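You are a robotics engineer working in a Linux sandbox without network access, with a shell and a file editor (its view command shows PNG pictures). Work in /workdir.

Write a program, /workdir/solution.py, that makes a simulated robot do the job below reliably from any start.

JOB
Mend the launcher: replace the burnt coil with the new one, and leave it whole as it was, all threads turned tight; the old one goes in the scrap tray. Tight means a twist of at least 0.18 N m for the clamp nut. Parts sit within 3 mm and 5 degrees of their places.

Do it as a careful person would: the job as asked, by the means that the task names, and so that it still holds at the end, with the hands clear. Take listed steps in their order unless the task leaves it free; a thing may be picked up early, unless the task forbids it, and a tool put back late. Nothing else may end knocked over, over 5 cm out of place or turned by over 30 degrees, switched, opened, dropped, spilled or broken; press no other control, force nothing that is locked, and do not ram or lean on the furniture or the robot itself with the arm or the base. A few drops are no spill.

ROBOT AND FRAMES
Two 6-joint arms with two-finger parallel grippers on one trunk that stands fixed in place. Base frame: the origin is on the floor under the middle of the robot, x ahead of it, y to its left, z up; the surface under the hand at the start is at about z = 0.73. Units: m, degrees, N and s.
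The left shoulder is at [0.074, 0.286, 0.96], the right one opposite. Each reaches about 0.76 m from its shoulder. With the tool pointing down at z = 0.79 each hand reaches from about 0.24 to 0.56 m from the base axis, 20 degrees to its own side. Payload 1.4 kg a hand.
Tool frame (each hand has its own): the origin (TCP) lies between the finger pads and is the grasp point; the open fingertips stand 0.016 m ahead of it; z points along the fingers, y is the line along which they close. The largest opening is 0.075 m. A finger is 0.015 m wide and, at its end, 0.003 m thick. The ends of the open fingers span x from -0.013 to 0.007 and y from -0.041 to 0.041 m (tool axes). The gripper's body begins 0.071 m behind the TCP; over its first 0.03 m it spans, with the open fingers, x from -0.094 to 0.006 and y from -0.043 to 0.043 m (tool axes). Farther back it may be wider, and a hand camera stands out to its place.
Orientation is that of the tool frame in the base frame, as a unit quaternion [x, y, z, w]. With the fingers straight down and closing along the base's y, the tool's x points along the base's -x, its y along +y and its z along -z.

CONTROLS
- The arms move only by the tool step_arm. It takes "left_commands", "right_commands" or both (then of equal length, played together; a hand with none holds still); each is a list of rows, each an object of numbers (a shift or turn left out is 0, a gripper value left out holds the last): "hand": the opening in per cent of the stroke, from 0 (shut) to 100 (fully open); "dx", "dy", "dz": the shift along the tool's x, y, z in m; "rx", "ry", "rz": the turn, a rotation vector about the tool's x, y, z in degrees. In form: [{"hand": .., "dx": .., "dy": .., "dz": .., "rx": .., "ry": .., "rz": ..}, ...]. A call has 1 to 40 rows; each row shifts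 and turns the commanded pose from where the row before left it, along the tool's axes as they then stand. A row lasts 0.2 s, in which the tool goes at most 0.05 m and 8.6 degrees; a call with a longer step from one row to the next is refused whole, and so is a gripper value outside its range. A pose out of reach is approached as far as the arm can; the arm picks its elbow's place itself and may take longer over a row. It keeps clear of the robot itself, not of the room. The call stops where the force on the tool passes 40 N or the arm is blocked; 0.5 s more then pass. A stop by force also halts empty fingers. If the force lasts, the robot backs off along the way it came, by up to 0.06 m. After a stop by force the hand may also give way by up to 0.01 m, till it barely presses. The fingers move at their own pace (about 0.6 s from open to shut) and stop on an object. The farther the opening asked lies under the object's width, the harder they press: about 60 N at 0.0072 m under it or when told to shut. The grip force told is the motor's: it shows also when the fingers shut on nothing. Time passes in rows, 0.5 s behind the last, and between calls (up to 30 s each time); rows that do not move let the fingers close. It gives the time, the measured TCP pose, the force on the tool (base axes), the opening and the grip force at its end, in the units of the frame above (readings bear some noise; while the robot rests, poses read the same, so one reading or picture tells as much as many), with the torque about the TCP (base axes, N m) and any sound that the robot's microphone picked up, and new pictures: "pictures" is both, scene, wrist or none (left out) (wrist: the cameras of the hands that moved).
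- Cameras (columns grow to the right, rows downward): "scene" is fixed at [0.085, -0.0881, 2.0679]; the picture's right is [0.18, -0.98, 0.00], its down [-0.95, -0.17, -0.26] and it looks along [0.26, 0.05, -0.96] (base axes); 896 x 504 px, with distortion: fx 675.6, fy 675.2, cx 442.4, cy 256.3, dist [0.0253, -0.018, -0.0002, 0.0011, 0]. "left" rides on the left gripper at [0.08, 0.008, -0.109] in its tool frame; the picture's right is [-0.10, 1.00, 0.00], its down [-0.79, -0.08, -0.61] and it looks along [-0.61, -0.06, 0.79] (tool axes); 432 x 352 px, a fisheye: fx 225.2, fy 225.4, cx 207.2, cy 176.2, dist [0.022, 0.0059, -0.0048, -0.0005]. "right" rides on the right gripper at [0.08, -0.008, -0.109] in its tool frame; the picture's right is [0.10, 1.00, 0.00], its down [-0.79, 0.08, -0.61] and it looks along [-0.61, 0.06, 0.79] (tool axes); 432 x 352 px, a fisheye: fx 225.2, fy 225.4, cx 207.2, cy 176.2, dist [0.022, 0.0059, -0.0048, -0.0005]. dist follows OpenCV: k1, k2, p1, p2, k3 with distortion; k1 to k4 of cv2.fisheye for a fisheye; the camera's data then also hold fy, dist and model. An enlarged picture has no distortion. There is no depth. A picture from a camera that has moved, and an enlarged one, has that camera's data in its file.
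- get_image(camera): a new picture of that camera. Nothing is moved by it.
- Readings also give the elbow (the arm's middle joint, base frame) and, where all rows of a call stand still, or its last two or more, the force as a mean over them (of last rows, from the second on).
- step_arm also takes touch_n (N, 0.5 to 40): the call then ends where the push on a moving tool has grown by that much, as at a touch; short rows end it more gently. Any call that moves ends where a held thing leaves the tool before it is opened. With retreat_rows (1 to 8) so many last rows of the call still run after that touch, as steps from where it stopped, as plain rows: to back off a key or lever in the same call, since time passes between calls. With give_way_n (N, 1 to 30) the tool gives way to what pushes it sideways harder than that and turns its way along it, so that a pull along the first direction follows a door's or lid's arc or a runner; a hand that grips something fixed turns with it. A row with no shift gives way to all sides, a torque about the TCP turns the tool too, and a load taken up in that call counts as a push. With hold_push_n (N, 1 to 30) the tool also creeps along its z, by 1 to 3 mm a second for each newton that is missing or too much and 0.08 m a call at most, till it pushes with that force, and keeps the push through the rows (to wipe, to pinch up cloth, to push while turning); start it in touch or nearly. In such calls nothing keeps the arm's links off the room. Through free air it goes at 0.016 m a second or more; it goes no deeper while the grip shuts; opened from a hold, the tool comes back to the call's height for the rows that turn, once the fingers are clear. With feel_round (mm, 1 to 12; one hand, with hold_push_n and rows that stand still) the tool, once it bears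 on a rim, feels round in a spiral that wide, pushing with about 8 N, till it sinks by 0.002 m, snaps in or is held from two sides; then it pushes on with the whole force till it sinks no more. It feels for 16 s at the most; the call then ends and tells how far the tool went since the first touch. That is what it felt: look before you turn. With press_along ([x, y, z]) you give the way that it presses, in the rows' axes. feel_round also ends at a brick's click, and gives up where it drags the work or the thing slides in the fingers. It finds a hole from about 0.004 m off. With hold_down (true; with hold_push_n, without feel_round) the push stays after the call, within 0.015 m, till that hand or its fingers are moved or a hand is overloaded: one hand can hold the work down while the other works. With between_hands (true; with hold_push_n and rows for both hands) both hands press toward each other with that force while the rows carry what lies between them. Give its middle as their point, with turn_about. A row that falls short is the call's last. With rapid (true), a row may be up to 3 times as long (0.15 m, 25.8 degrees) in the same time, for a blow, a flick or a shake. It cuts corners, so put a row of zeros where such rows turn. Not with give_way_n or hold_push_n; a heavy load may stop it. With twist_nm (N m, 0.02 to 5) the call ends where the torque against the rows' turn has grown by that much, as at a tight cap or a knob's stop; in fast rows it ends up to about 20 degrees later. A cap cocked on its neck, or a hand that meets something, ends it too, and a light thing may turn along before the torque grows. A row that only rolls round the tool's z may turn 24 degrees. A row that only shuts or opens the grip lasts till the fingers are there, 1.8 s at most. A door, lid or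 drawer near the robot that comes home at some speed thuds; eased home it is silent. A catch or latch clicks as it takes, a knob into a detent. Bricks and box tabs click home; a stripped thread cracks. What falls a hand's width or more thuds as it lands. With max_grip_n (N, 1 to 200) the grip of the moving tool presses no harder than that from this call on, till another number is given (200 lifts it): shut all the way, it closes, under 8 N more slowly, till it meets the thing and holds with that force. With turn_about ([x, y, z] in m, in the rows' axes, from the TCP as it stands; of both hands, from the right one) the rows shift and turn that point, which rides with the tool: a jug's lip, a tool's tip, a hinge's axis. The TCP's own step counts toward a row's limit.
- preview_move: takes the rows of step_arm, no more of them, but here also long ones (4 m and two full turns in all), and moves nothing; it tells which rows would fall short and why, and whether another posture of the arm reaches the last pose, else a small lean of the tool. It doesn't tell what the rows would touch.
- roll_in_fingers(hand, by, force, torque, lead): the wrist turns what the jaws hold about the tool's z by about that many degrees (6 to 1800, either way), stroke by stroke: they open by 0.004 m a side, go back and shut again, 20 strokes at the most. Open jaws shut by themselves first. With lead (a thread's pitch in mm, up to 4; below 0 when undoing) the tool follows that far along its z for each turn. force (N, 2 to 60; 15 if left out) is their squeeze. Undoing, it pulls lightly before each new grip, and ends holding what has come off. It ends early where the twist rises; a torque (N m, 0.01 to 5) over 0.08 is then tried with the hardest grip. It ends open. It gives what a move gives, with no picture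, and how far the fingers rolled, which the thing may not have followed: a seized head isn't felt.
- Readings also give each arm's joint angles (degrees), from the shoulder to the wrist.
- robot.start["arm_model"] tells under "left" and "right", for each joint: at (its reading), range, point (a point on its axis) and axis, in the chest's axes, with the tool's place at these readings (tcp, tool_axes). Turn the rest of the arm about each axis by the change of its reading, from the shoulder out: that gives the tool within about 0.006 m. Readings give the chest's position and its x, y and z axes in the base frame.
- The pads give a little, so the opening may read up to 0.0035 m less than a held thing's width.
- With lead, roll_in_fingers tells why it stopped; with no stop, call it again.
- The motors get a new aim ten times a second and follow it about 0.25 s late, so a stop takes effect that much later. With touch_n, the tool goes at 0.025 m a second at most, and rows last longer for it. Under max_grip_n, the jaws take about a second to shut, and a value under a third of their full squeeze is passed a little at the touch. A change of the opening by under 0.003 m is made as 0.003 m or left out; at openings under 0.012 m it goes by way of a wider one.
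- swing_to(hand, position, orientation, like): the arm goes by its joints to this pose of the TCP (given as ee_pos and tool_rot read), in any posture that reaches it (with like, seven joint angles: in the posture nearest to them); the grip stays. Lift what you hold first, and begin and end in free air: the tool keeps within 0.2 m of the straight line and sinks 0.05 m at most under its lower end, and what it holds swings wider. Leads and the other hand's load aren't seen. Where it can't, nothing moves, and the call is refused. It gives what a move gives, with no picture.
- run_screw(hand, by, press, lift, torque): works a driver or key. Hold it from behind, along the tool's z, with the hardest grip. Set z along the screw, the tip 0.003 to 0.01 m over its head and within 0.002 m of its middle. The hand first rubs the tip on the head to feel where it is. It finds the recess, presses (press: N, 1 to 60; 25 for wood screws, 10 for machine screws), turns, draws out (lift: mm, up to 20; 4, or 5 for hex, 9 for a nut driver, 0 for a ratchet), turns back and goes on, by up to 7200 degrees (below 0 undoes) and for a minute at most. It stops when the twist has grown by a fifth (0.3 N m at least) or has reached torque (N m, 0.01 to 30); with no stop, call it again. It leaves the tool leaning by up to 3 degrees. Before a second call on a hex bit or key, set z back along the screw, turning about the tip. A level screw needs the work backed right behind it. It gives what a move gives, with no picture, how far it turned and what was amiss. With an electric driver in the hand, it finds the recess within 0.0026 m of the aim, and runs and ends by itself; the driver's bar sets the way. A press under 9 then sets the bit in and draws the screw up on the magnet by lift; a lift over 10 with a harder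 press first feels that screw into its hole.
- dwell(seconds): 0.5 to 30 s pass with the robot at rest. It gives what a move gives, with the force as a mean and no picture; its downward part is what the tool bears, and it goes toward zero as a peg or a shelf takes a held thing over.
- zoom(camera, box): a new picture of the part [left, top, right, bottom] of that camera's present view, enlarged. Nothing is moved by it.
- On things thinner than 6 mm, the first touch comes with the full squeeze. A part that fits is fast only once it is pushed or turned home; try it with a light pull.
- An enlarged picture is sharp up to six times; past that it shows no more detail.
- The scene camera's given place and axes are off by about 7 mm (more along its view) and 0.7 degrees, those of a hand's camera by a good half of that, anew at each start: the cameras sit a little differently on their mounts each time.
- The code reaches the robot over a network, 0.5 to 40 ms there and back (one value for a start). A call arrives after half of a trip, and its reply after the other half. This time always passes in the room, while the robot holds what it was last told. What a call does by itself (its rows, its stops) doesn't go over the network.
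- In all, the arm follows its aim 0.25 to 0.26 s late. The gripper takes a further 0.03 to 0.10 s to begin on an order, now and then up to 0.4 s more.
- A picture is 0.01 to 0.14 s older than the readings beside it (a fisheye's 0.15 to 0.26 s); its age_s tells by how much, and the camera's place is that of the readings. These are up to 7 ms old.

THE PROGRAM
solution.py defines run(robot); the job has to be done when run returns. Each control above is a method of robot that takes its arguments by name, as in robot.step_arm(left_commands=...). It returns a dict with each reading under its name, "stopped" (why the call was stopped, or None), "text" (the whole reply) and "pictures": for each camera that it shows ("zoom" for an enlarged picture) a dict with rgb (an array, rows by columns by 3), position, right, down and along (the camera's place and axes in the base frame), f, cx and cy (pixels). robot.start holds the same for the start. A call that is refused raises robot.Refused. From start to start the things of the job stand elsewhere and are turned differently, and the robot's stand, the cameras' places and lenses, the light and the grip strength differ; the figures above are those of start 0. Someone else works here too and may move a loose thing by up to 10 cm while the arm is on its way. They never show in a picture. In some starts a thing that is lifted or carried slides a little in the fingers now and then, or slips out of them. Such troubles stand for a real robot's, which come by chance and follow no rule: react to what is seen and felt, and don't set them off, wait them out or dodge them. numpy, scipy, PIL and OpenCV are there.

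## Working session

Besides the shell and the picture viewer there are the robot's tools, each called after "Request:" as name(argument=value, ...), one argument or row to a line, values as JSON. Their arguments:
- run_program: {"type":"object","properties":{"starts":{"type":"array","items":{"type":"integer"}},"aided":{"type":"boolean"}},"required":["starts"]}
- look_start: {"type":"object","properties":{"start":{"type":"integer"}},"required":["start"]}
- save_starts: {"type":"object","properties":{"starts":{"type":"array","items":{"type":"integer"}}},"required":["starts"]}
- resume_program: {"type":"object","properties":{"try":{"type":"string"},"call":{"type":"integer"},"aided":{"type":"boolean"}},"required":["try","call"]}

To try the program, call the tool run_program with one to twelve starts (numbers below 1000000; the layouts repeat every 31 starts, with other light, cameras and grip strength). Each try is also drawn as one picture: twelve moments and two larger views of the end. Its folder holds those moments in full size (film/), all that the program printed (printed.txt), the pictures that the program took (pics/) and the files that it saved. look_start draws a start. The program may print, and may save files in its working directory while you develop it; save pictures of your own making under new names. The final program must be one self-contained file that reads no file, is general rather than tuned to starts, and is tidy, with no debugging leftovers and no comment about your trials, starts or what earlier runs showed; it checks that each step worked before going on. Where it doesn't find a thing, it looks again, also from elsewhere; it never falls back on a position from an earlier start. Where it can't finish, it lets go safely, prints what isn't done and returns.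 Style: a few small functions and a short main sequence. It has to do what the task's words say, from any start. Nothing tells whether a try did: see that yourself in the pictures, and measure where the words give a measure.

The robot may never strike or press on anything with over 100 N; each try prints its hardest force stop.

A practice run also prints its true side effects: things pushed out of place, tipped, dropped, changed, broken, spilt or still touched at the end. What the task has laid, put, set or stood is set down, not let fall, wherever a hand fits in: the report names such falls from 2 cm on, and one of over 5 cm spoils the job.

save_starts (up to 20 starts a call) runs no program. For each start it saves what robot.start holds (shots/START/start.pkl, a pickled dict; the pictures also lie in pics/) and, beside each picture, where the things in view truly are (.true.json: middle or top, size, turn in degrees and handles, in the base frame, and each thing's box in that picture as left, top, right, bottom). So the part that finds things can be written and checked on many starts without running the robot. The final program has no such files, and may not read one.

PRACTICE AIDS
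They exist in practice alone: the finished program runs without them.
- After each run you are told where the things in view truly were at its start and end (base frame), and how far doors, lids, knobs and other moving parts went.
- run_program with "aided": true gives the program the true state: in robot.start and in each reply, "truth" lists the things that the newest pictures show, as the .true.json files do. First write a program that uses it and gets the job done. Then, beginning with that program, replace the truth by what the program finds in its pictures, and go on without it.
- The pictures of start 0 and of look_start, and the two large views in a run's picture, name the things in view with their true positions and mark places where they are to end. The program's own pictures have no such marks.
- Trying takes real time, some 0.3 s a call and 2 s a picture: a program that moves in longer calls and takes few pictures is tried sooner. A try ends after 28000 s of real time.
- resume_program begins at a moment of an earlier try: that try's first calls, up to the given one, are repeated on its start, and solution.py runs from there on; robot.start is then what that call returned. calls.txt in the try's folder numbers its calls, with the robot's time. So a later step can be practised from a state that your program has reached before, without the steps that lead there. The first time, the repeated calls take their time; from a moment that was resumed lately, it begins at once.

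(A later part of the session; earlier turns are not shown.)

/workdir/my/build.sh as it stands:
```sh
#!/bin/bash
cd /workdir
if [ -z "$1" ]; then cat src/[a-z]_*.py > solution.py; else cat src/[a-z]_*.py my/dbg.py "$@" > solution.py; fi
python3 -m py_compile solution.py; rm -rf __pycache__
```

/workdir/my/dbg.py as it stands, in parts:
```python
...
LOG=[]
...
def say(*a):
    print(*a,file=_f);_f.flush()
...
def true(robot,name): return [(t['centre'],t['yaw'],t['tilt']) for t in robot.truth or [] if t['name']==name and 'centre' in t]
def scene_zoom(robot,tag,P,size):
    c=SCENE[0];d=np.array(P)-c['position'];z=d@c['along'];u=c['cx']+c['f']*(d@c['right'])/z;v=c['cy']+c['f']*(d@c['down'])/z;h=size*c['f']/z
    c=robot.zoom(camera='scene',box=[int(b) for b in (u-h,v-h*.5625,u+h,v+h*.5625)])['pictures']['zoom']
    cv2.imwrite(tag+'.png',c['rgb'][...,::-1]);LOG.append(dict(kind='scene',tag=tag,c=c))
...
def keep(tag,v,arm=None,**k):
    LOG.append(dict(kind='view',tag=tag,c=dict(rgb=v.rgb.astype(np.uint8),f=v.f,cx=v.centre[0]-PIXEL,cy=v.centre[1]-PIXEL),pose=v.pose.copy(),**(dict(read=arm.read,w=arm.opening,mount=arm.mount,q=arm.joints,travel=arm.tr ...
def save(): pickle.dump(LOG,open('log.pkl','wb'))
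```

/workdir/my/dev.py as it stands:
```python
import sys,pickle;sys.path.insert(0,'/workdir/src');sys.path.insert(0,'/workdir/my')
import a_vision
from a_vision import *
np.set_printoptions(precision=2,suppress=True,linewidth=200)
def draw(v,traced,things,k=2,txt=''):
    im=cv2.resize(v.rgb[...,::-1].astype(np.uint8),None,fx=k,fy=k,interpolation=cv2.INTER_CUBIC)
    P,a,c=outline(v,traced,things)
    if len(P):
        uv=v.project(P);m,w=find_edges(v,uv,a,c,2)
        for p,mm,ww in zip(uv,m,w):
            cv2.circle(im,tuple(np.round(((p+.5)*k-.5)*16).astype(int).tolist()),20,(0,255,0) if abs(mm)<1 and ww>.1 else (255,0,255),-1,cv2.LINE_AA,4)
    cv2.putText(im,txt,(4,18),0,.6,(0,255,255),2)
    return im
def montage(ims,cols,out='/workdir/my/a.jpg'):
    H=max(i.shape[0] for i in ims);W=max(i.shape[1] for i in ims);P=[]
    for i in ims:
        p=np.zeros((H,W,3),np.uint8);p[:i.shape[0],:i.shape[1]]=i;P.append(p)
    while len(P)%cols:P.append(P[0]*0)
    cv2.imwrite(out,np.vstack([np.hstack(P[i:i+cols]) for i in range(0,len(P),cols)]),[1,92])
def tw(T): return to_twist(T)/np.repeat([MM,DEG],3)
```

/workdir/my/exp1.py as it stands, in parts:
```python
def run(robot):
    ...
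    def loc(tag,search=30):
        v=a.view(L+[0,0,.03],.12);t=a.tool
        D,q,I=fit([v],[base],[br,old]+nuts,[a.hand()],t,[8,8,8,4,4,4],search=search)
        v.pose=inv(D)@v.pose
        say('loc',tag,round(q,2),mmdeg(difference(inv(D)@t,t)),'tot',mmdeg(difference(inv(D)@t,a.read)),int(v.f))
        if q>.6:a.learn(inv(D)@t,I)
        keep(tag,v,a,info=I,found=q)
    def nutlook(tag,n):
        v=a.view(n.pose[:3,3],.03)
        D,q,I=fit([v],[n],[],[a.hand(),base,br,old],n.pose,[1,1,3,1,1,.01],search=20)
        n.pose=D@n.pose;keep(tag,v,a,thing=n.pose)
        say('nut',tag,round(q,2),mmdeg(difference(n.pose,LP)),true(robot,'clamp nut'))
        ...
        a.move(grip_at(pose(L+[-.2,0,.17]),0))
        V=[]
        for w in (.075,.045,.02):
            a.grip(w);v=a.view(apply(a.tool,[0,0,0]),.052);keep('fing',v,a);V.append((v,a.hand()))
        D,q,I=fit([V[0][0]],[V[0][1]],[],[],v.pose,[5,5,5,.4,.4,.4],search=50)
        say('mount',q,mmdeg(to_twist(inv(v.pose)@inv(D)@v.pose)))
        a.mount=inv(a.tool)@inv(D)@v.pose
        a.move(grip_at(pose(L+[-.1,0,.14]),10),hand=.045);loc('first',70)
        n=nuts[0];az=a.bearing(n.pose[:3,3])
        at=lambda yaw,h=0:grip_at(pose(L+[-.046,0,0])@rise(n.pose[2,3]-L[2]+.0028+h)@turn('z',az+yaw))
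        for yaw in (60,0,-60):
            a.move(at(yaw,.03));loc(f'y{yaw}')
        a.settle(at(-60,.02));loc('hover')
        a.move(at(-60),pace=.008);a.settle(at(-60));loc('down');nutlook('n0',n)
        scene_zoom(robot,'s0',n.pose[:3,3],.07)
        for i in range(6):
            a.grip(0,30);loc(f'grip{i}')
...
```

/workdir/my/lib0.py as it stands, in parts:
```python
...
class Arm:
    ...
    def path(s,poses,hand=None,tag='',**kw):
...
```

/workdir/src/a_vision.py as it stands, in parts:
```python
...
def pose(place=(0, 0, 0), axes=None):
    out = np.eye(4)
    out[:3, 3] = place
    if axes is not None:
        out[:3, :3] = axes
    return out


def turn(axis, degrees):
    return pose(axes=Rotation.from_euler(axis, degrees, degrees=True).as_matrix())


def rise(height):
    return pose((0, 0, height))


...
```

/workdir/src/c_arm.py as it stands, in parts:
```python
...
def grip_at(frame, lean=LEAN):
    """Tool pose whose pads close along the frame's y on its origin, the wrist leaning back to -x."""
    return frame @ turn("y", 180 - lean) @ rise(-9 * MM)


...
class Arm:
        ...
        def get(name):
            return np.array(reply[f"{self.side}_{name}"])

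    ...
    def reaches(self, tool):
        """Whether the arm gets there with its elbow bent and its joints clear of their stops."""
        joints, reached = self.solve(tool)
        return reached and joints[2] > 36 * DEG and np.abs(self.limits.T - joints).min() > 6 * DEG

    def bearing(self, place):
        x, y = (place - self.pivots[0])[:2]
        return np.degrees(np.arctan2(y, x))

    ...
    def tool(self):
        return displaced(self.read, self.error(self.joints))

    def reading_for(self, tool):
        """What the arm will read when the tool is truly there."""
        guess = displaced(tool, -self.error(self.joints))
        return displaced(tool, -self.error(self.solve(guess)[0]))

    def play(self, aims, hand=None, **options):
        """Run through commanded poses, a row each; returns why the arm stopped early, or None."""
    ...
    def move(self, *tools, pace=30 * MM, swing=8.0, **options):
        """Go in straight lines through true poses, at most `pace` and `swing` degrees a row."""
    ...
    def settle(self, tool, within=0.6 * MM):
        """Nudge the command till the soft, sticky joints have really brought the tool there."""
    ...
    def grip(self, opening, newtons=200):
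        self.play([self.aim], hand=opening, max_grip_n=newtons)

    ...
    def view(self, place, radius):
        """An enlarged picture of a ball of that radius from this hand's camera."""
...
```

```bash
cd /workdir; cat $(ls -d runs/* | tail -1)/log.txt | tr -s ' ' | cut -c1-260
```

```text
 [1] l t=2 n=9 p=[299.6 250.3 960.1] lag=[-0.4 0.3 1.1 0.1 0. 0.3] f=[ 2. -1.4 1.7] m=[0. 0. 0.05] w=75.0 g=0.1 
 [2] r t=4 n=6 p=[ 261. -218.2 911.7] lag=[ 1. 1.8 0.7 0.1 0.2 -0. ] f=[3.1 0.6 0.4] m=[0.03 0.04 0.02] w=75.0 g=0.1 
 [3] r t=5 n=1 p=[ 260.8 -218.2 911.7] lag=[0.8 1.8 0.7 0.2 0.2 0. ] f=[2.5 1.2 0.3] m=[ 0.02 0.01 -0.02] w=75.0 g=0.1 {'max_grip_n': 200} 
 [5] r t=6 n=1 p=[ 261.1 -218.2 911.7] lag=[1.1 1.8 0.7 0.2 0.3 0. ] f=[-1.3 -1. -0.2] m=[-0.03 -0.03 0. ] w=45.0 g=0.1 {'max_grip_n': 200} 
 [7] r t=7 n=1 p=[ 261.4 -218. 911.7] lag=[1.4 2. 0.7 0.2 0. 0. ] f=[ 1.7 0.4 -0.1] m=[-0.01 0.01 0.01] w=20.1 g=0.1 {'max_grip_n': 200} 
mount 0.3744493392070485 [-6. 3.5 3.3 -0.2 -0. -0.2]
 [9] r t=8 n=4 p=[ 359. -220.9 881.6] lag=[ 0.6 -0.9 0.7 0.2 0.1 -0.2] f=[1.2 1.9 1. ] m=[ 0.01 0.03 -0.04] w=45.0 g=0.0 
loc first 0.86 [ 2.2 -3.4 -4.2 -1.1 4.2 1.3] tot [ 2.2 -3.4 -4.2 -1.1 4.2 1.3] 477
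 [11] r t=11 n=10 p=[ 415.2 -224.3 845.2] lag=[ 2.2 -0.8 0.7 -0.2 -0.4 -0.5] f=[ 0.2 0.4 -0.1] m=[-0.01 -0.03 -0.02] w=45.0 g=0.0 
loc y60 0.96 [-0.5 3.2 1.5 -0.4 -0.4 -0.5] tot [ 1. 2.3 -6.3 -1.1 3.4 0.7] 269
 [13] r t=13 n=8 p=[ 410. -221.5 843.8] lag=[-0.3 -0.6 -0.7 -0.1 0.2 0.2] f=[-0.8 -0.5 -0.4] m=[ 0.02 -0.03 0.02] w=45.0 g=0.0 
loc y0 0.88 [ 2.9 -3.3 -0.7 0.1 -0. 1.4] tot [ 4.7 -4.3 -9. -1.3 3.8 2.3] 316
 [15] r t=15 n=8 p=[ 412.6 -217.1 844.9] lag=[ 1. 0.3 0.7 0.4 -0.4 0.2] f=[-2.5 -0.6 0.5] m=[ 0.02 -0.02 0.04] w=45.0 g=0.0 
loc y-60 0.74 [-0.5 -2.5 0.5 -0.4 -0.5 0.6] tot [ 1.5 -9.2 -6.7 -1.8 4.2 2.1] 288
 [17] r t=16 n=1 p=[ 410.3 -218.9 838.3] lag=[-0.3 -0.7 0.9 -0. -0. 0.1] f=[-1.6 -0.4 0.8] m=[0.04 0.04 0.04] w=45.0 g=0.0 
 [18] r t=17 n=1 p=[ 410.1 -218.3 835.9] lag=[-1.3 -1.3 1. -0.3 0.3 0.2] f=[-0.7 -0.5 1.1] m=[0. 0.02 0.03] w=45.0 g=0.0 
 [19] r t=18 n=1 p=[ 411.7 -218.1 835.2] lag=[-0.6 -1.8 1.2 -0.4 0.2 0.1] f=[-2.2 -2.4 0.9] m=[-0.02 0.01 0.02] w=45.0 g=0.0 
 [20] r t=18 n=1 p=[ 411.6 -217. 833.6] lag=[-0.5 -1.3 0.1 -0.3 0.1 -0.1] f=[1.7 1. 0.8] m=[-0.02 0.03 -0.03] w=45.0 g=0.0 
loc hover 0.75 [-0.5 -0.1 0.4 0.1 0. -0.9] tot [ 1. -9.1 -5.9 -1.8 4.3 1.1] 276
 [22] r t=20 n=3 p=[ 412. -217.7 816.5] lag=[ 0.6 -0.5 2.1 0.2 -0.4 -0.4] f=[-0.1 0.8 2.5] m=[ 0. 0.01 -0.04] w=45.0 g=0.1 
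 [23] r t=20 n=1 p=[ 411.1 -216.8 813.6] lag=[ 0. 0.1 0.4 -0.1 -0.2 -0.2] f=[-1.3 -0.9 -0.3] m=[ 0.04 0. -0.02] w=45.0 g=0.0 
 [24] r t=21 n=1 p=[ 411.3 -217.3 813.7] lag=[-0. -0.1 -0.2 -0.1 -0.1 -0.2] f=[ 0.1 -0.4 -0.3] m=[ 0.02 -0.01 0. ] w=45.0 g=0.0 
loc down 0.78 [ 0.1 1. -0.9 0.1 -0.2 -0.5] tot [ 1.5 -8.4 -6.8 -1.6 4.1 1.1] 267
nut n0 0.7 [-45.6 0.1 71.9 -0.2 0. 0. ] [([0.414, -0.22, 0.804], -90.0, 0), ([0.506, -0.22, 0.804], -90.0, 0)]
 [28] r t=23 n=1 p=[ 411.1 -218.3 813.3] lag=[-0.3 -1.8 -0.1 -0.1 0.1 -0.4] f=[-0.8 1. 0. ] m=[-0.19 0.03 -0.04] w=26.4 g=27.1 {'max_grip_n': 30} 
loc grip0 0.79 [-0.5 1.4 -0.6 -0.1 -0.1 -0.1] tot [ 1. -7.3 -6.9 -1.7 4.1 1.3] 266
 [30] r t=27 n=15 p=[ 412.7 -225.1 813.8] lag=[ 0.1 -1.8 -1.5 -0.7 0.2 -0.9] f=[-3.4 0.3 0.3] m=[ 0.01 -0.08 -0.05] w=26.4 g=27.7 
loc turned0 0.9 [ 0.6 0.7 -0.2 -0.1 -0.3 -0.9] tot [ 1.7 2.7 -6.3 -0.9 3.1 0.1] 232
 [32] r t=28 n=1 p=[ 413.6 -224.1 814. ] lag=[ 0.4 -1.2 -1.3 -0.4 0.1 -0.7] f=[-0.8 0.7 -0.7] m=[-0.02 -0.06 -0.01] w=40.2 g=0.0 {'max_grip_n': 200} 
nut n1 0.71 [-45.8 -0.3 72.3 -0.1 0.2 -0. ] [([0.414, -0.22, 0.804], 30.0, 0), ([0.506, -0.22, 0.804], -90.0, 0)]
 [34] r t=32 n=15 p=[ 412.5 -217.7 815.2] lag=[ 0.8 -0.2 0.2 0.2 -0.2 0.1] f=[-1.8 -3.1 -0.1] m=[0.01 0. 0.03] w=40.2 g=0.1 
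 [35] r t=32 n=1 p=[ 412.5 -216.9 815.1] lag=[ 1.6 0.3 0.1 0.3 -0.3 0.2] f=[-1.8 -1.2 0.8] m=[ 0.01 -0.03 0.04] w=40.2 g=0.0 
 [36] r t=33 n=1 p=[ 411. -216.7 815.2] lag=[ 0.8 0.8 0. 0.1 -0. 0.1] f=[-2.2 -1.4 -0.3] m=[ 0.06 -0.02 0.03] w=40.2 g=0.0 
 [37] r t=34 n=1 p=[ 410.7 -216.6 814.2] lag=[ 0.5 0.9 -0.9 0.2 -0.2 0. ] f=[-2.1 -1.4 -0.2] m=[ 0.07 -0.08 0.02] w=26.4 g=26.8 {'max_grip_n': 30} 
loc grip1 0.77 [ 0.3 -0.8 -0.1 0.3 -0.2 -0.5] tot [ 1.6 -9. -6.7 -1.4 4.1 1. ] 269
 [39] r t=38 n=15 p=[ 413.2 -224.2 815. ] lag=[ 0.6 -1. -0.5 0. -0.4 -0.9] f=[-1.1 1.4 0.9] m=[-0.04 0.22 -0.06] w=26.1 g=26.8 
loc turned1 0.9 [ 0.3 0.5 -0.1 -0.3 -0.1 -0.6] tot [ 1.8 3.2 -6.3 -1.2 3.2 0. ] 233
 [41] r t=39 n=1 p=[ 413.6 -223.9 816.3] lag=[ 0.8 -0.8 0.7 -0. -0.2 -0.6] f=[1.1 0.3 0.9] m=[-0.01 -0.03 -0.04] w=40.2 g=0.1 {'max_grip_n': 200} 
nut n2 0.71 [-46.3 -0.1 72.8 -0.2 0.3 -0. ] [([0.414, -0.22, 0.804], 150.0, 0), ([0.506, -0.22, 0.804], -90.0, 0)]
 [43] r t=43 n=15 p=[ 413. -217.4 817.4] lag=[ 1.3 0.2 1.9 0.2 -0.4 -0. ] f=[-2.7 -2. -0.7] m=[ 0.05 -0.01 0.07] w=40.2 g=0.1 
 [44] r t=43 n=1 p=[ 411.7 -216.6 815.8] lag=[ 1. 0.9 1.4 0.3 -0.4 0. ] f=[-2.8 -1. 0. ] m=[ 0.02 -0.03 -0.01] w=40.2 g=0.1 
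 [45] r t=45 n=1 p=[ 411.1 -217.5 814.4] lag=[ 0.5 -0.1 0. 0.2 -0.1 -0.1] f=[-0.2 0.3 0.3] m=[ 0.05 -0.05 -0.03] w=26.1 g=27.4 {'max_grip_n': 30} 
loc grip2 0.76 [-0.2 0.2 -0.6 0. -0.1 -0.2] tot [ 1.3 -8.2 -7.2 -1.5 4.1 1.1] 268
 [47] r t=48 n=15 p=[ 413.3 -224.1 814.8] lag=[ 0.9 -0.9 -1.2 -0.3 -0.2 -0.6] f=[-1.7 1.3 0.9] m=[-0.06 0.21 -0.06] w=26.4 g=27.2 
loc turned2 0.89 [ 0.1 0.2 -0.2 -0.1 -0.1 -0.6] tot [ 1.7 3.2 -6.5 -1.1 3.2 -0.1] 233
 [49] r t=50 n=1 p=[ 413.5 -224.1 815. ] lag=[ 0.9 -0.8 -0.9 -0.1 -0.3 -0.7] f=[ 1. 0.1 -0.8] m=[-0.02 0.01 -0.05] w=40.2 g=0.0 {'max_grip_n': 200} 
nut n3 0.7 [-46. -0.2 73. -0.1 0.2 -0. ] [([0.414, -0.22, 0.805], -90.0, 0), ([0.506, -0.22, 0.804], -90.0, 0)]
 [51] r t=53 n=15 p=[ 412.7 -217.1 816.8] lag=[ 1. 0.5 1. 0.4 -0.2 0.1] f=[-2.3 -2.4 0.1] m=[ 0.03 -0.02 0.04] w=40.2 g=0.1 
 [52] r t=54 n=1 p=[ 411.1 -217.3 815.4] lag=[ 0.3 0.4 0.1 0.3 0.1 -0.1] f=[-3.3 -1.6 0.1] m=[0. 0.01 0.04] w=40.2 g=0.0 
 [53] r t=55 n=1 p=[ 410.9 -216.9 814.8] lag=[ 0.1 0.8 -0.4 0.4 -0.1 -0.1] f=[-1.5 -0.1 0.2] m=[ 0.11 -0.03 0.03] w=26.4 g=27.6 {'max_grip_n': 30} 
loc grip3 0.76 [ 0.3 -0.7 -0.1 0. -0.1 -0.4] tot [ 1.8 -9.1 -6.9 -1.5 4.1 0.9] 270
 [55] r t=59 n=15 p=[ 413.6 -223.7 816. ] lag=[ 1.1 -0.4 -0.2 -0.2 -0.4 -0.9] f=[-1.2 1. -5.7] m=[-0.04 0.14 -0.09] w=26.4 g=27.8 
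loc turned3 0.91 [ 0. 0.1 -0.4 -0.1 -0.1 -0. ] tot [ 1.6 3.2 -6.8 -1.2 3.1 0.3] 235
 [57] r t=60 n=1 p=[ 413.9 -223. 817.1] lag=[ 1.4 0.3 1. -0.4 -0.2 -0.9] f=[-1. -0.4 -0.1] m=[ 0. -0.03 -0.02] w=40.2 g=0.1 {'max_grip_n': 200} 
nut n4 0.73 [-46.3 0.5 72.8 -0.4 0.1 0. ] [([0.414, -0.22, 0.805], 31.0, 0), ([0.506, -0.22, 0.804], -90.0, 0)]
 [59] r t=64 n=15 p=[ 412.3 -216.9 816.8] lag=[ 0.4 0.8 1.1 0.1 -0.3 0.1] f=[-2.1 -2.4 -0.2] m=[ 0.06 -0.06 0.01] w=40.2 g=0.1 
 [60] r t=64 n=1 p=[ 412.1 -217.5 816.7] lag=[ 0.9 0.4 1.7 0. -0.3 -0.2] f=[-1.6 -0.8 -0.1] m=[ 0. -0.01 0.01] w=40.2 g=0.0 
 [61] r t=66 n=1 p=[ 411.2 -217.6 814.8] lag=[-0. 0.3 -0.3 -0.1 -0. -0.2] f=[-0.4 -1. 0.4] m=[ 0.17 -0.18 0. ] w=26.4 g=27.6 {'max_grip_n': 30} 
loc grip4 0.78 [-0. 0.1 -0.1 0.1 -0.1 -0.2] tot [ 1.5 -8.5 -6.8 -1.4 4.1 1. ] 267
 [63] r t=69 n=15 p=[ 413.4 -223.6 815.8] lag=[ 0.9 -0.3 -0.2 -0.4 -0.3 -0.7] f=[-2.9 0.9 -0.8] m=[-0.06 0.03 -0.09] w=26.4 g=27.9 
loc turned4 0.9 [ 0.2 0. -0.3 0.1 -0. -0.4] tot [ 1.8 3.1 -6.7 -1. 3.1 -0.1] 233
 [65] r t=70 n=1 p=[ 414.1 -223.6 817. ] lag=[ 1.5 -0.2 1. -0.2 -0.2 -0.5] f=[-1.8 0.1 -0.2] m=[-0.04 -0.02 -0.05] w=40.2 g=0.0 {'max_grip_n': 200} 
nut n5 0.74 [-46.1 -0.3 73.3 -0.3 0.2 -0. ] [([0.414, -0.22, 0.805], 151.0, 0), ([0.506, -0.22, 0.804], -90.0, 0)]
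 [67] r t=74 n=15 p=[ 412.3 -216.7 818. ] lag=[ 0.5 1. 2. 0.1 -0.4 -0.1] f=[-1.8 -1.5 -0.6] m=[ 0.02 -0.03 0.04] w=40.2 g=0.0 
 [68] r t=75 n=1 p=[ 411.9 -217.1 816.7] lag=[ 0.7 0.9 2. 0.3 -0.4 -0.2] f=[-0.3 -0.4 1.1] m=[ 0. -0.02 0.01] w=40.2 g=0.1 
 [69] r t=76 n=1 p=[ 410.6 -217.6 816.4] lag=[-0.6 0.5 1.4 -0.1 0.1 -0.1] f=[-1.1 0.5 -0.2] m=[-0.09 0.09 0. ] w=26.4 g=28.4 {'max_grip_n': 30} 
loc grip5 0.76 [ 0.1 0.6 -0.2 -0. -0.1 -0. ] tot [ 1.6 -8. -6.8 -1.5 4.1 1.1] 268
 [71] r t=80 n=15 p=[ 413. -224.4 816.8] lag=[ 0.5 -1.1 0.3 -0.5 -0.5 -1. ] f=[-2.3 1.9 -3. ] m=[-0.14 0.09 -0.09] w=26.4 g=27.7 
loc turned5 0.93 [ 0.4 0.1 0.1 -0.1 0.1 -0.1] tot [ 2. 3.2 -6.3 -1.2 3.3 0.1] 237
 [73] r t=81 n=1 p=[ 413.7 -224.2 817.3] lag=[ 1. -0.9 0.7 -0.2 -0.3 -0.6] f=[-1.8 0.5 0.2] m=[-0.03 -0.01 -0.02] w=40.2 g=0.1 {'max_grip_n': 200} 
nut n6 0.7 [-46.3 -0.1 73.4 -0.3 0.1 -0. ] [([0.414, -0.22, 0.806], -89.0, 0), ([0.506, -0.22, 0.804], -90.0, 0)]
 [75] r t=84 n=15 p=[ 411.9 -216.7 818.5] lag=[ 0. 0.9 2.3 0.2 -0. 0.2] f=[-2.4 -1.6 1. ] m=[ 0. -0.04 0. ] w=40.2 g=0.1 
 [76] r t=85 n=1 p=[ 411.3 -216.6 816.8] lag=[-0.3 1.4 2.1 0. -0. 0. ] f=[ 0.1 -1.2 1.1] m=[ 0.05 -0.02 0.01] w=40.2 g=0.1 
```

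```bash
cd /workdir
python3 - <<'E'
s=open('/workdir/my/exp1.py').read()
head=s[:s.index("        n=nuts[0];az")]
open('/workdir/my/head1.py','w').write(head)
open('/workdir/my/exp2.py','w').write(head+'''
        n=nuts[1];az=a.bearing(n.pose[:3,3]);X=.046
        at=lambda yaw,h=0:grip_at(pose(L+[X,0,0])@rise(n.pose[2,3]-L[2]+.0028+h)@turn('z',az+yaw))
        a.move(at(0,.04));loc('y0')
        ok=[y for y in range(-120,121,5) if a.reaches(a.reading_for(at(y,.01)))];lo,hi=min(ok),max(ok);say('range',lo,hi)
        arc=lambda y0,y1,h=0,st=20:[at(y,h) for y in np.linspace(y0,y1,int(abs(y1-y0)/st)+2)[1:]]
        fast=dict(swing=25,rapid=True)
        a.move(*arc(0,hi,.025),**fast);loc('hi')
        a.move(*arc(hi,lo,.025),**fast);loc('lo')
        a.move(at(lo),pace=.008);a.settle(at(lo));loc('down');nutlook('n0',n)
        scene_zoom(robot,'s0',n.pose[:3,3],.07)
        tot=0
        for i in range(40):
            a.grip(0,30)
            n.pose=rise(.001*(hi-lo)/360)@n.pose
            a.move(*arc(lo,hi),**fast);tot+=hi-lo
            z0=a.tool[2,3];f0=a.force[2];mz=a.moment[2]
            aim=a.aim;a.play([rise(.005)@aim]);say('pull',i,tot,'dz',round((a.tool[2,3]-z0)*1e3,1),f0,a.force[2],'mz',mz,a.reply['t'])
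            if a.tool[2,3]-z0>.002 and a.force[2]>-5:
                a.play([rise(.010)@aim]);say('pull2',round((a.tool[2,3]-z0)*1e3,1),a.force[2])
                if a.tool[2,3]-z0>.006 and a.force[2]>-6: break
            a.play([aim])
            if i%4==3: loc('t');nutlook(f'n{i+1}',n)
            a.grip(.04)
            a.move(*arc(hi,lo),**fast)
        a.play([rise(.012)@a.aim])
        scene_zoom(robot,'s1',n.pose[:3,3],.07);say(true(robot,'clamp nut'))
        a.move(*arc(hi,-az,.02,8));loc('free');keep('freez',a.view(n.pose[:3,3]+[0,0,.005],.03),a)
    finally: save()
''')
E
my/build.sh my/exp2.py
```

```text
(no output)
```

Request:
run_program(
  starts=[5],
  aided=true,
)

```text
start 5: the program ran to its end; ended at 182 s after 160 calls; force stops 0; side effects: bl nut1 is still touched; picture: runs/007_start5/film.png
truly, at the start (base frame, m): new coil middle [0.407, -0.228, 0.755], turned -103.0 degrees; clamp bridge middle [0.56, -0.22, 0.802], turned -90.0 degrees; clamp nut middle [0.514, -0.22, 0.804], turned -90.0 degrees; clamp nut middle [0.606, -0.22, 0.804], turned -90.0 degrees; burnt coil middle [0.56, -0.22, 0.765], turned -90.0 degrees; scrap tray top [0.513, 0.073, 0.736], turned -123.0 degrees; blue plug middle [0.342, 0.199, 0.738], turned 179.0 degrees; yellow plug middle [0.301, 0.217, 0.738], turned 1.0 degrees; red plug middle [0.385, 0.214, 0.738], turned 179.0 degrees; scrap tray middle [0.513, 0.073, 0.746], turned -123.0 degrees; launcher base middle [0.56, -0.22, 0.768], turned -90.0 degrees; black plug middle [0.43, 0.359, 0.738], turned 1.0 degrees
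truly, at the end (base frame, m): new coil middle [0.407, -0.228, 0.755], turned -103.0 degrees; clamp bridge middle [0.561, -0.22, 0.802], turned -90.0 degrees; clamp nut middle [0.515, -0.22, 0.804], turned -90.0 degrees; clamp nut middle [0.608, -0.222, 0.832], turned -89.0 degrees; burnt coil middle [0.561, -0.22, 0.765], turned -90.0 degrees; scrap tray top [0.513, 0.073, 0.736], turned -123.0 degrees; launcher base middle [0.561, -0.22, 0.768], turned -90.0 degrees; yellow plug middle [0.301, 0.217, 0.738], turned 1.0 degrees; leaflet middle [0.801, -0.095, 0.863], turned -85.0 degrees; blue plug middle [0.342, 0.199, 0.738], turned 179.0 degrees; red plug middle [0.385, 0.214, 0.738], turned 179.0 degrees; black plug middle [0.43, 0.359, 0.738], turned 1.0 degrees; scrap tray middle [0.513, 0.073, 0.746], turned -123.0 degrees; can capacitor middle [0.612, -0.553, 0.767], turned -120.0 degrees; can capacitor middle [0.698, -0.557, 0.767], turned -50.0 degrees; can capacitor middle [0.612, -0.629, 0.767], turned -65.0 degrees
```

```bash
cd /workdir; D=$(ls -d runs/* | tail -1); grep -v '^   ' $D/log.txt | tr -s ' ' | cut -c1-200; grep '^   ' $D/log.txt | tr -s ' ' | cut -c1-250 | tail -14
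```

```text
mount 0.62890625 [ 0.4 -1.1 0.6 -0. -0.1 0.2]
loc first 0.97 [ 0.8 2.4 3.3 -1.9 0.4 -1. ] tot [ 0.8 2.4 3.3 -1.9 0.4 -1. ] 487
loc y0 1.0 [-4.5 2. -1.4 -0.2 -0. 0. ] tot [-4. 2.9 1.4 -1.7 0.4 -1.3] 244
range -55 50
loc hi 0.99 [ 4.7 0.3 -0.6 -0.2 -0.4 -1.5] tot [-1.2 2.7 -0.1 -1.9 0.3 -2.6] 167
loc lo 0.97 [ 5.3 -0.1 0.2 0.1 -1.9 1.6] tot [ 0.5 1.7 2. -1.3 -1. 0. ] 225
loc down 0.98 [-0.7 -0.2 0.3 -0. 0.5 -0.7] tot [-0.5 1.6 2. -1.5 -0.4 -0.8] 155
nut n0 0.64 [45.1 0. 71.7 0.1 0.1 0. ] [([0.514, -0.22, 0.804], -90.0, 0), ([0.606, -0.22, 0.804], -90.0, 0)]
pull 0 105 dz 1.3 -2.9 -7.0 mz -0.05 20.3
pull 1 210 dz 1.3 -0.7 -3.5 mz -0.05 27.7
pull 2 315 dz 0.7 -3.3 -9.1 mz -0.07 35.8
pull 3 420 dz 1.3 -1.6 -6.9 mz 0.03 43.2
loc t 0.99 [ 0.5 -0. -0.8 -0.2 0.2 1.1] tot [-2.1 3.3 -0.7 -2.1 0.4 -0.8] 163
nut n4 0.61 [45.9 0. 73.3 -0.1 -0.1 0. ] [([0.514, -0.22, 0.804], -90.0, 0), ([0.606, -0.22, 0.805], -25.0, 0)]
pull 4 525 dz 1.4 -2.8 -7.9 mz -0.05 51.1
pull 5 630 dz 1.2 -1.1 -6.4 mz -0.07 58.6
pull 6 735 dz 1.0 -1.4 -5.9 mz -0.07 66.3
pull 7 840 dz 0.8 -0.1 -7.1 mz -0.01 73.6
loc t 0.99 [ 0.4 -0.3 0.5 -0.1 0. 0.5] tot [-2. 2.9 0.2 -2.1 0.4 -1. ] 163
nut n8 0.68 [45.9 0.1 74.3 -0.1 0.1 -0. ] [([0.514, -0.22, 0.804], -90.0, 0), ([0.606, -0.22, 0.806], 37.0, 0)]
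pull 8 945 dz 1.0 -2.0 -6.6 mz -0.05 81.7
pull 9 1050 dz 1.3 0.3 -8.8 mz -0.04 89.6
pull 10 1155 dz 1.4 -1.3 -5.9 mz -0.06 97.0
pull 11 1260 dz 0.8 1.5 -7.6 mz -0.05 104.5
loc t 0.99 [ 0.3 0. -0.6 -0.1 0.1 0.3] tot [-2.1 3. -0.7 -2.1 0.5 -1. ] 164
nut n12 0.71 [45.8 0.1 75.7 -0.1 -0.1 0. ] [([0.514, -0.22, 0.804], -90.0, 0), ([0.606, -0.22, 0.807], 99.0, 0)]
pull 12 1365 dz 0.9 -0.3 -6.3 mz -0.05 112.6
pull 13 1470 dz 2.1 -5.4 -8.2 mz -0.08 120.9
pull 14 1575 dz 1.2 1.9 -4.5 mz -0.06 129.0
pull 15 1680 dz 1.0 -2.0 -6.3 mz -0.11 136.9
loc t 0.99 [-0.1 0.3 -0.1 -0.1 0.1 0.3] tot [-2.3 3.3 -0.4 -2.1 0.6 -1. ] 164
nut n16 0.71 [45.8 0.1 76.7 -0.1 0. -0. ] [([0.514, -0.22, 0.804], -90.0, 0), ([0.606, -0.22, 0.808], 162.0, 0)]
pull 16 1785 dz 2.4 -4.4 -8.1 mz 0.01 145.5
pull 17 1890 dz 1.4 -2.3 -7.5 mz -0.05 153.7
pull 18 1995 dz 1.3 -1.9 -6.7 mz -0.04 161.7
pull 19 2100 dz 2.0 -3.6 -8.3 mz -0.07 169.8
loc t 0.98 [-0.2 0.9 -0.8 -0.1 -0. 0.4] tot [-2.5 3.9 -1. -2.1 0.5 -0.8] 165
nut n20 0.73 [45.9 -0.1 78. -0.1 0.1 -0. ] [([0.515, -0.22, 0.804], -90.0, 0), ([0.607, -0.221, 0.809], -136.0, 0)]
pull 20 2205 dz 3.8 -0.3 -0.4 mz -0.05 177.8
pull2 7.0 -0.8
[([0.515, -0.22, 0.804], -90.0, 0), ([0.604, -0.223, 0.829], -31.0, 0)]
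loc free 0.99 [ 1.7 -0.6 -0.6 0. -0.2 0.8] tot [-1.5 1.4 0.8 -1.5 0.2 -0.4] 228
 [142] r t=164 n=1 p=[ 603.9 -223.1 821.9] lag=[ 0.2 0.2 1.4 0.1 -0.3 -0.1] f=[0.7 0.7 0. ] m=[ 0.02 0.04 -0.03] w=40.3 g=0.0 {'max_grip_n': 200} 
 [143] r t=166 n=6 p=[ 603. -218. 821.6] lag=[-0.9 -0.8 1.2 0.3 -0.1 0.2] f=[-5.3 -1.8 0. ] m=[0.03 0.01 0.07] w=40.3 g=0.1 {'rapid': True} 
 [144] r t=167 n=1 p=[ 603.9 -217.6 819.6] lag=[ 0. -0.4 -0.7 0.4 -0. 0.1] f=[-7.9 -2.3 0.5] m=[ 0.11 -0.3 0.04] w=25.9 g=26.7 {'max_grip_n': 30} 
 [145] r t=169 n=6 p=[ 604. -223.7 820.1] lag=[ 0.5 -0.4 -0.7 0.2 -0.2 -0.4] f=[-6.2 0.9 -3.6] m=[-0.1 0.13 -0.07] w=25.9 g=26.8 {'rapid': True} 
 [146] r t=170 n=1 p=[ 603.7 -223.8 822.1] lag=[ 0.1 -0.5 -3.7 0.1 -0.2 0.1] f=[-6.7 1.5 -8.3] m=[ 0.02 -0.23 -0.04] w=25.9 g=26.1 
 [147] r t=171 n=1 p=[ 604.3 -223.7 820.2] lag=[ 0.8 -0.4 -0.6 0.3 -0.3 0.1] f=[ 7.1 0.4 -0.4] m=[-0.04 0.17 0.04] w=25.9 g=26.0 
 [150] r t=172 n=1 p=[ 604.1 -222.3 819.4] lag=[ 0.7 0.2 -0.9 0.3 -0.3 0.1] f=[-2.3 -0.2 -0.2] m=[ 0. -0.01 0. ] w=40.0 g=0.0 {'max_grip_n': 200} 
 [151] r t=174 n=6 p=[ 603. -218.2 823.6] lag=[-0.7 -1. 2.7 0.4 -0.3 0.3] f=[-5.6 -0.9 0.4] m=[ 0.06 -0.01 0.01] w=40.0 g=0.2 {'rapid': True} 
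 [152] r t=175 n=1 p=[ 603.1 -217. 821.1] lag=[-0.6 0.1 0.2 0.3 -0.3 0.1] f=[-2.2 0.9 -0.1] m=[0.04 0.18 0. ] w=25.9 g=31.2 {'max_grip_n': 30} 
 [153] r t=177 n=6 p=[ 602.9 -225.4 823.1] lag=[-0.8 -2.1 1.8 0. -0. -0.2] f=[-6.2 -0.3 -0.3] m=[-0.05 -0.01 -0.05] w=25.9 g=31.1 {'rapid': True} 
 [154] r t=178 n=1 p=[ 603.3 -225.5 826.8] lag=[-0.6 -2.2 0.6 0. 0.1 -0.4] f=[-5.9 0.6 -0.4] m=[-0.01 -0.01 0.02] w=25.9 g=31.5 
 [155] r t=178 n=1 p=[ 602.9 -225. 830. ] lag=[-1.2 -1.7 -1.2 0. 0.3 -0.2] f=[-2.4 -0.1 -0.8] m=[-0.04 -0.03 0.03] w=25.9 g=31.0 
 [156] r t=179 n=1 p=[ 602.7 -225.1 841. ] lag=[-1.8 -1.8 -2.2 -0. 0.3 -0.2] f=[ 0.7 0.7 -1.5] m=[ 0. -0.02 -0.03] w=25.9 g=31.5 
 [158] r t=182 n=8 p=[ 601.6 -221.4 843.2] lag=[-0.7 -1.4 2. 0.3 -0.1 0.1] f=[-1.2 -1.1 0.1] m=[ 0. -0.01 0.04] w=25.9 g=30.7 
```

```bash
cd /workdir
D=runs/007_start5; cat > /tmp/a.py <<'E'
import sys;sys.path.insert(0,'my')
from dev import *
log={e.get('tag'):e for e in pickle.load(open('runs/007_start5/log.pkl','rb'))}
r=lambda t,k:cv2.resize(log[t]['c']['rgb'][...,::-1],None,fx=k,fy=k,interpolation=cv2.INTER_CUBIC)
montage([r('s1',1.25)[:,250:880],r('freez',1.46),r('free',1.46)],3)
E
python3 /tmp/a.py
```

```text
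(no output)
```

View /workdir/my/a.jpg

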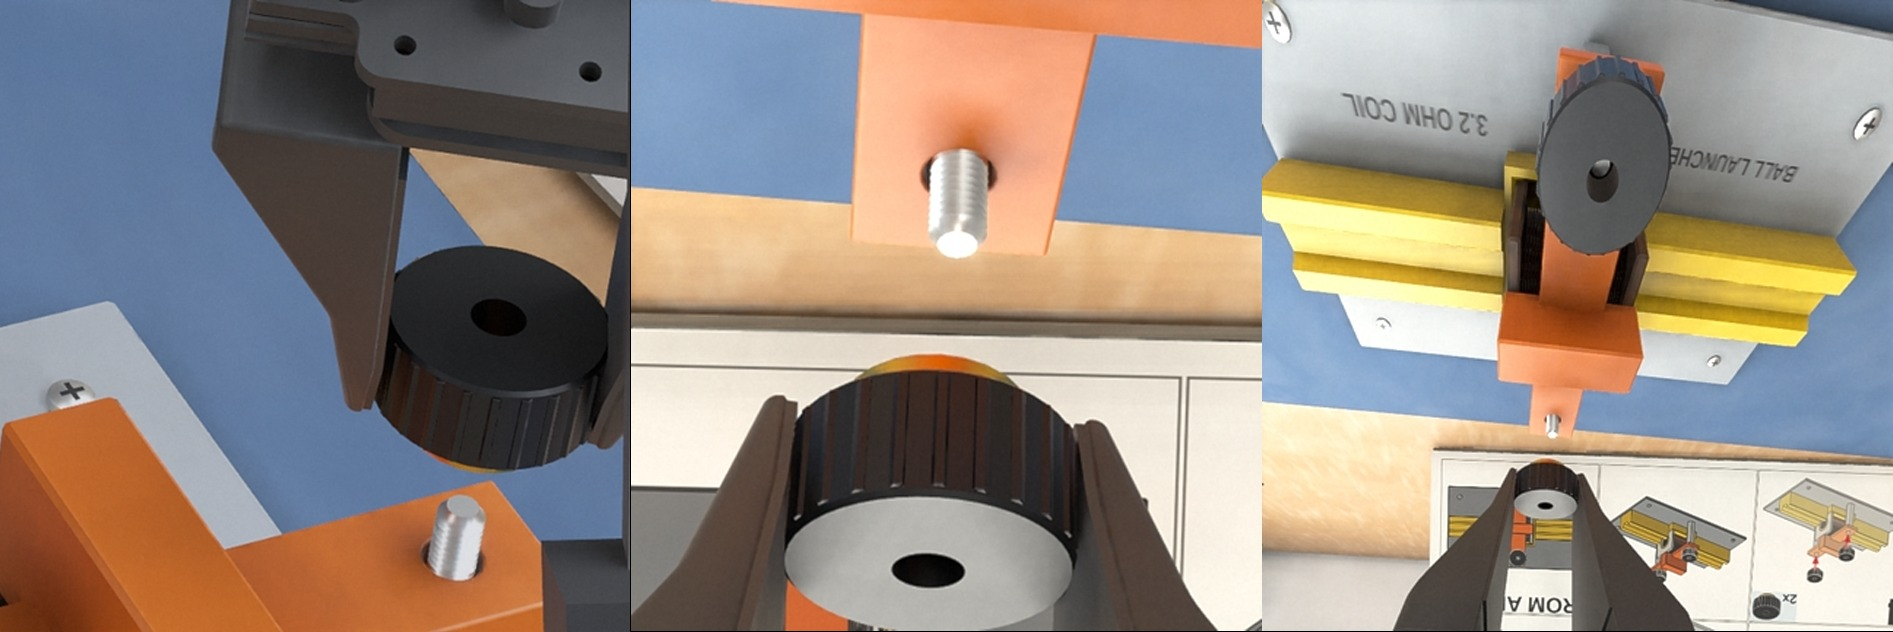

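```bash
cd /workdir
cat my/head1.py > my/exp3.py; cat >> my/exp3.py <<'E'
        n=nuts[0];az=a.bearing(n.pose[:3,3]);X=-.046
        at=lambda yaw,h=0:grip_at(pose(L+[X,0,0])@rise(n.pose[2,3]-L[2]+.0028+h)@turn('z',az+yaw))
        a.move(at(0,.03));loc('y0')
        a.move(at(0),pace=.008);a.settle(at(0));loc('down');a.settle(at(0))
        def rep(tag,y,pic=True):
            if pic: robot.get_image(camera='right')
            t=a.tool;yaw=np.degrees(np.arctan2(-t[0,1],t[1,1]))-az
            say(tag,y,'yaw',round(yaw,1),'m',a.moment,'f',a.force,true(robot,'clamp nut')[0] if pic else '',true(robot,'launcher base') if pic else '',[l for l in a.reply['text'].split('\n') if not l.startswith(('t:','left','right','chest'))])
        a.grip(0,30);rep('grip',0)
        for y in (2,4,6,8,10,13,16,20,30,40):
            a.move(at(y));rep('loosen',y,y%4==0)
        a.move(at(-30),swing=2,twist_nm=.25);rep('twist',-30)
        a.play([a.aim]*3);rep('still',0)
        t=a.tool;y0=np.degrees(np.arctan2(-t[0,1],t[1,1]))-az
        for y in (2,4,6,8,10,13,16,20):
            a.move(at(y0+y));rep('loosen',y0+y,y%4==0)
        for y in range(10,-24,-3):
            a.move(at(y));rep('tighten',y,y%2==0)
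        for y in range(-26,-62,-3):
            a.move(at(y,-.010));rep('press',y,y%2==0)
    finally: save()
E
my/build.sh my/exp3.py
```

```text
(no output)
```

Request:
run_program(
  starts=[17],
  aided=true,
)

```text
start 17: the program ran to its end; ended at 59 s after 88 calls; force stops 0; side effects: bl nut0 is still touched; picture: runs/008_start17/film.png
truly, at the start (base frame, m): new coil middle [0.274, -0.075, 0.755], turned 40.0 degrees; clamp bridge middle [0.46, -0.22, 0.802], turned -90.0 degrees; clamp nut middle [0.414, -0.22, 0.804], turned -90.0 degrees; clamp nut middle [0.506, -0.22, 0.804], turned -90.0 degrees; burnt coil middle [0.46, -0.22, 0.765], turned -90.0 degrees; scrap tray top [0.423, 0.02, 0.736], turned -162.0 degrees; scrap tray middle [0.423, 0.02, 0.746], turned -162.0 degrees; launcher base middle [0.46, -0.22, 0.768], turned -90.0 degrees; blue plug middle [0.242, 0.199, 0.738], turned 179.0 degrees; red plug middle [0.285, 0.214, 0.738], turned 179.0 degrees; yellow plug middle [0.201, 0.217, 0.738], turned 1.0 degrees; can capacitor middle [0.512, -0.553, 0.767], turned -120.0 degrees; can capacitor middle [0.512, -0.629, 0.767], turned -65.0 degrees; can capacitor middle [0.598, -0.557, 0.767], turned -50.0 degrees; black bus bar middle [0.44, -0.7, 0.745], turned 89.0 degrees; black plug middle [0.33, 0.359, 0.738], turned 1.0 degrees
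truly, at the end (base frame, m): new coil middle [0.274, -0.075, 0.755], turned 40.0 degrees; clamp bridge middle [0.46, -0.22, 0.802], turned -90.0 degrees; clamp nut middle [0.414, -0.22, 0.804], turned -115.0 degrees; clamp nut middle [0.506, -0.22, 0.804], turned -90.0 degrees; burnt coil middle [0.46, -0.22, 0.765], turned -90.0 degrees; scrap tray top [0.423, 0.02, 0.736], turned -162.0 degrees; launcher base middle [0.46, -0.22, 0.768], turned -90.0 degrees; red plug middle [0.285, 0.214, 0.738], turned 179.0 degrees; blue plug middle [0.242, 0.199, 0.738], turned 179.0 degrees; yellow plug middle [0.201, 0.217, 0.738], turned 1.0 degrees; black plug middle [0.33, 0.359, 0.738], turned 1.0 degrees; scrap tray middle [0.423, 0.02, 0.746], turned -162.0 degrees; leaflet middle [0.73, -0.158, 0.863], turned -75.0 degrees; can capacitor middle [0.512, -0.553, 0.767], turned -120.0 degrees; can capacitor middle [0.598, -0.557, 0.767], turned -50.0 degrees; can capacitor middle [0.512, -0.629, 0.767], turned -65.0 degrees
```

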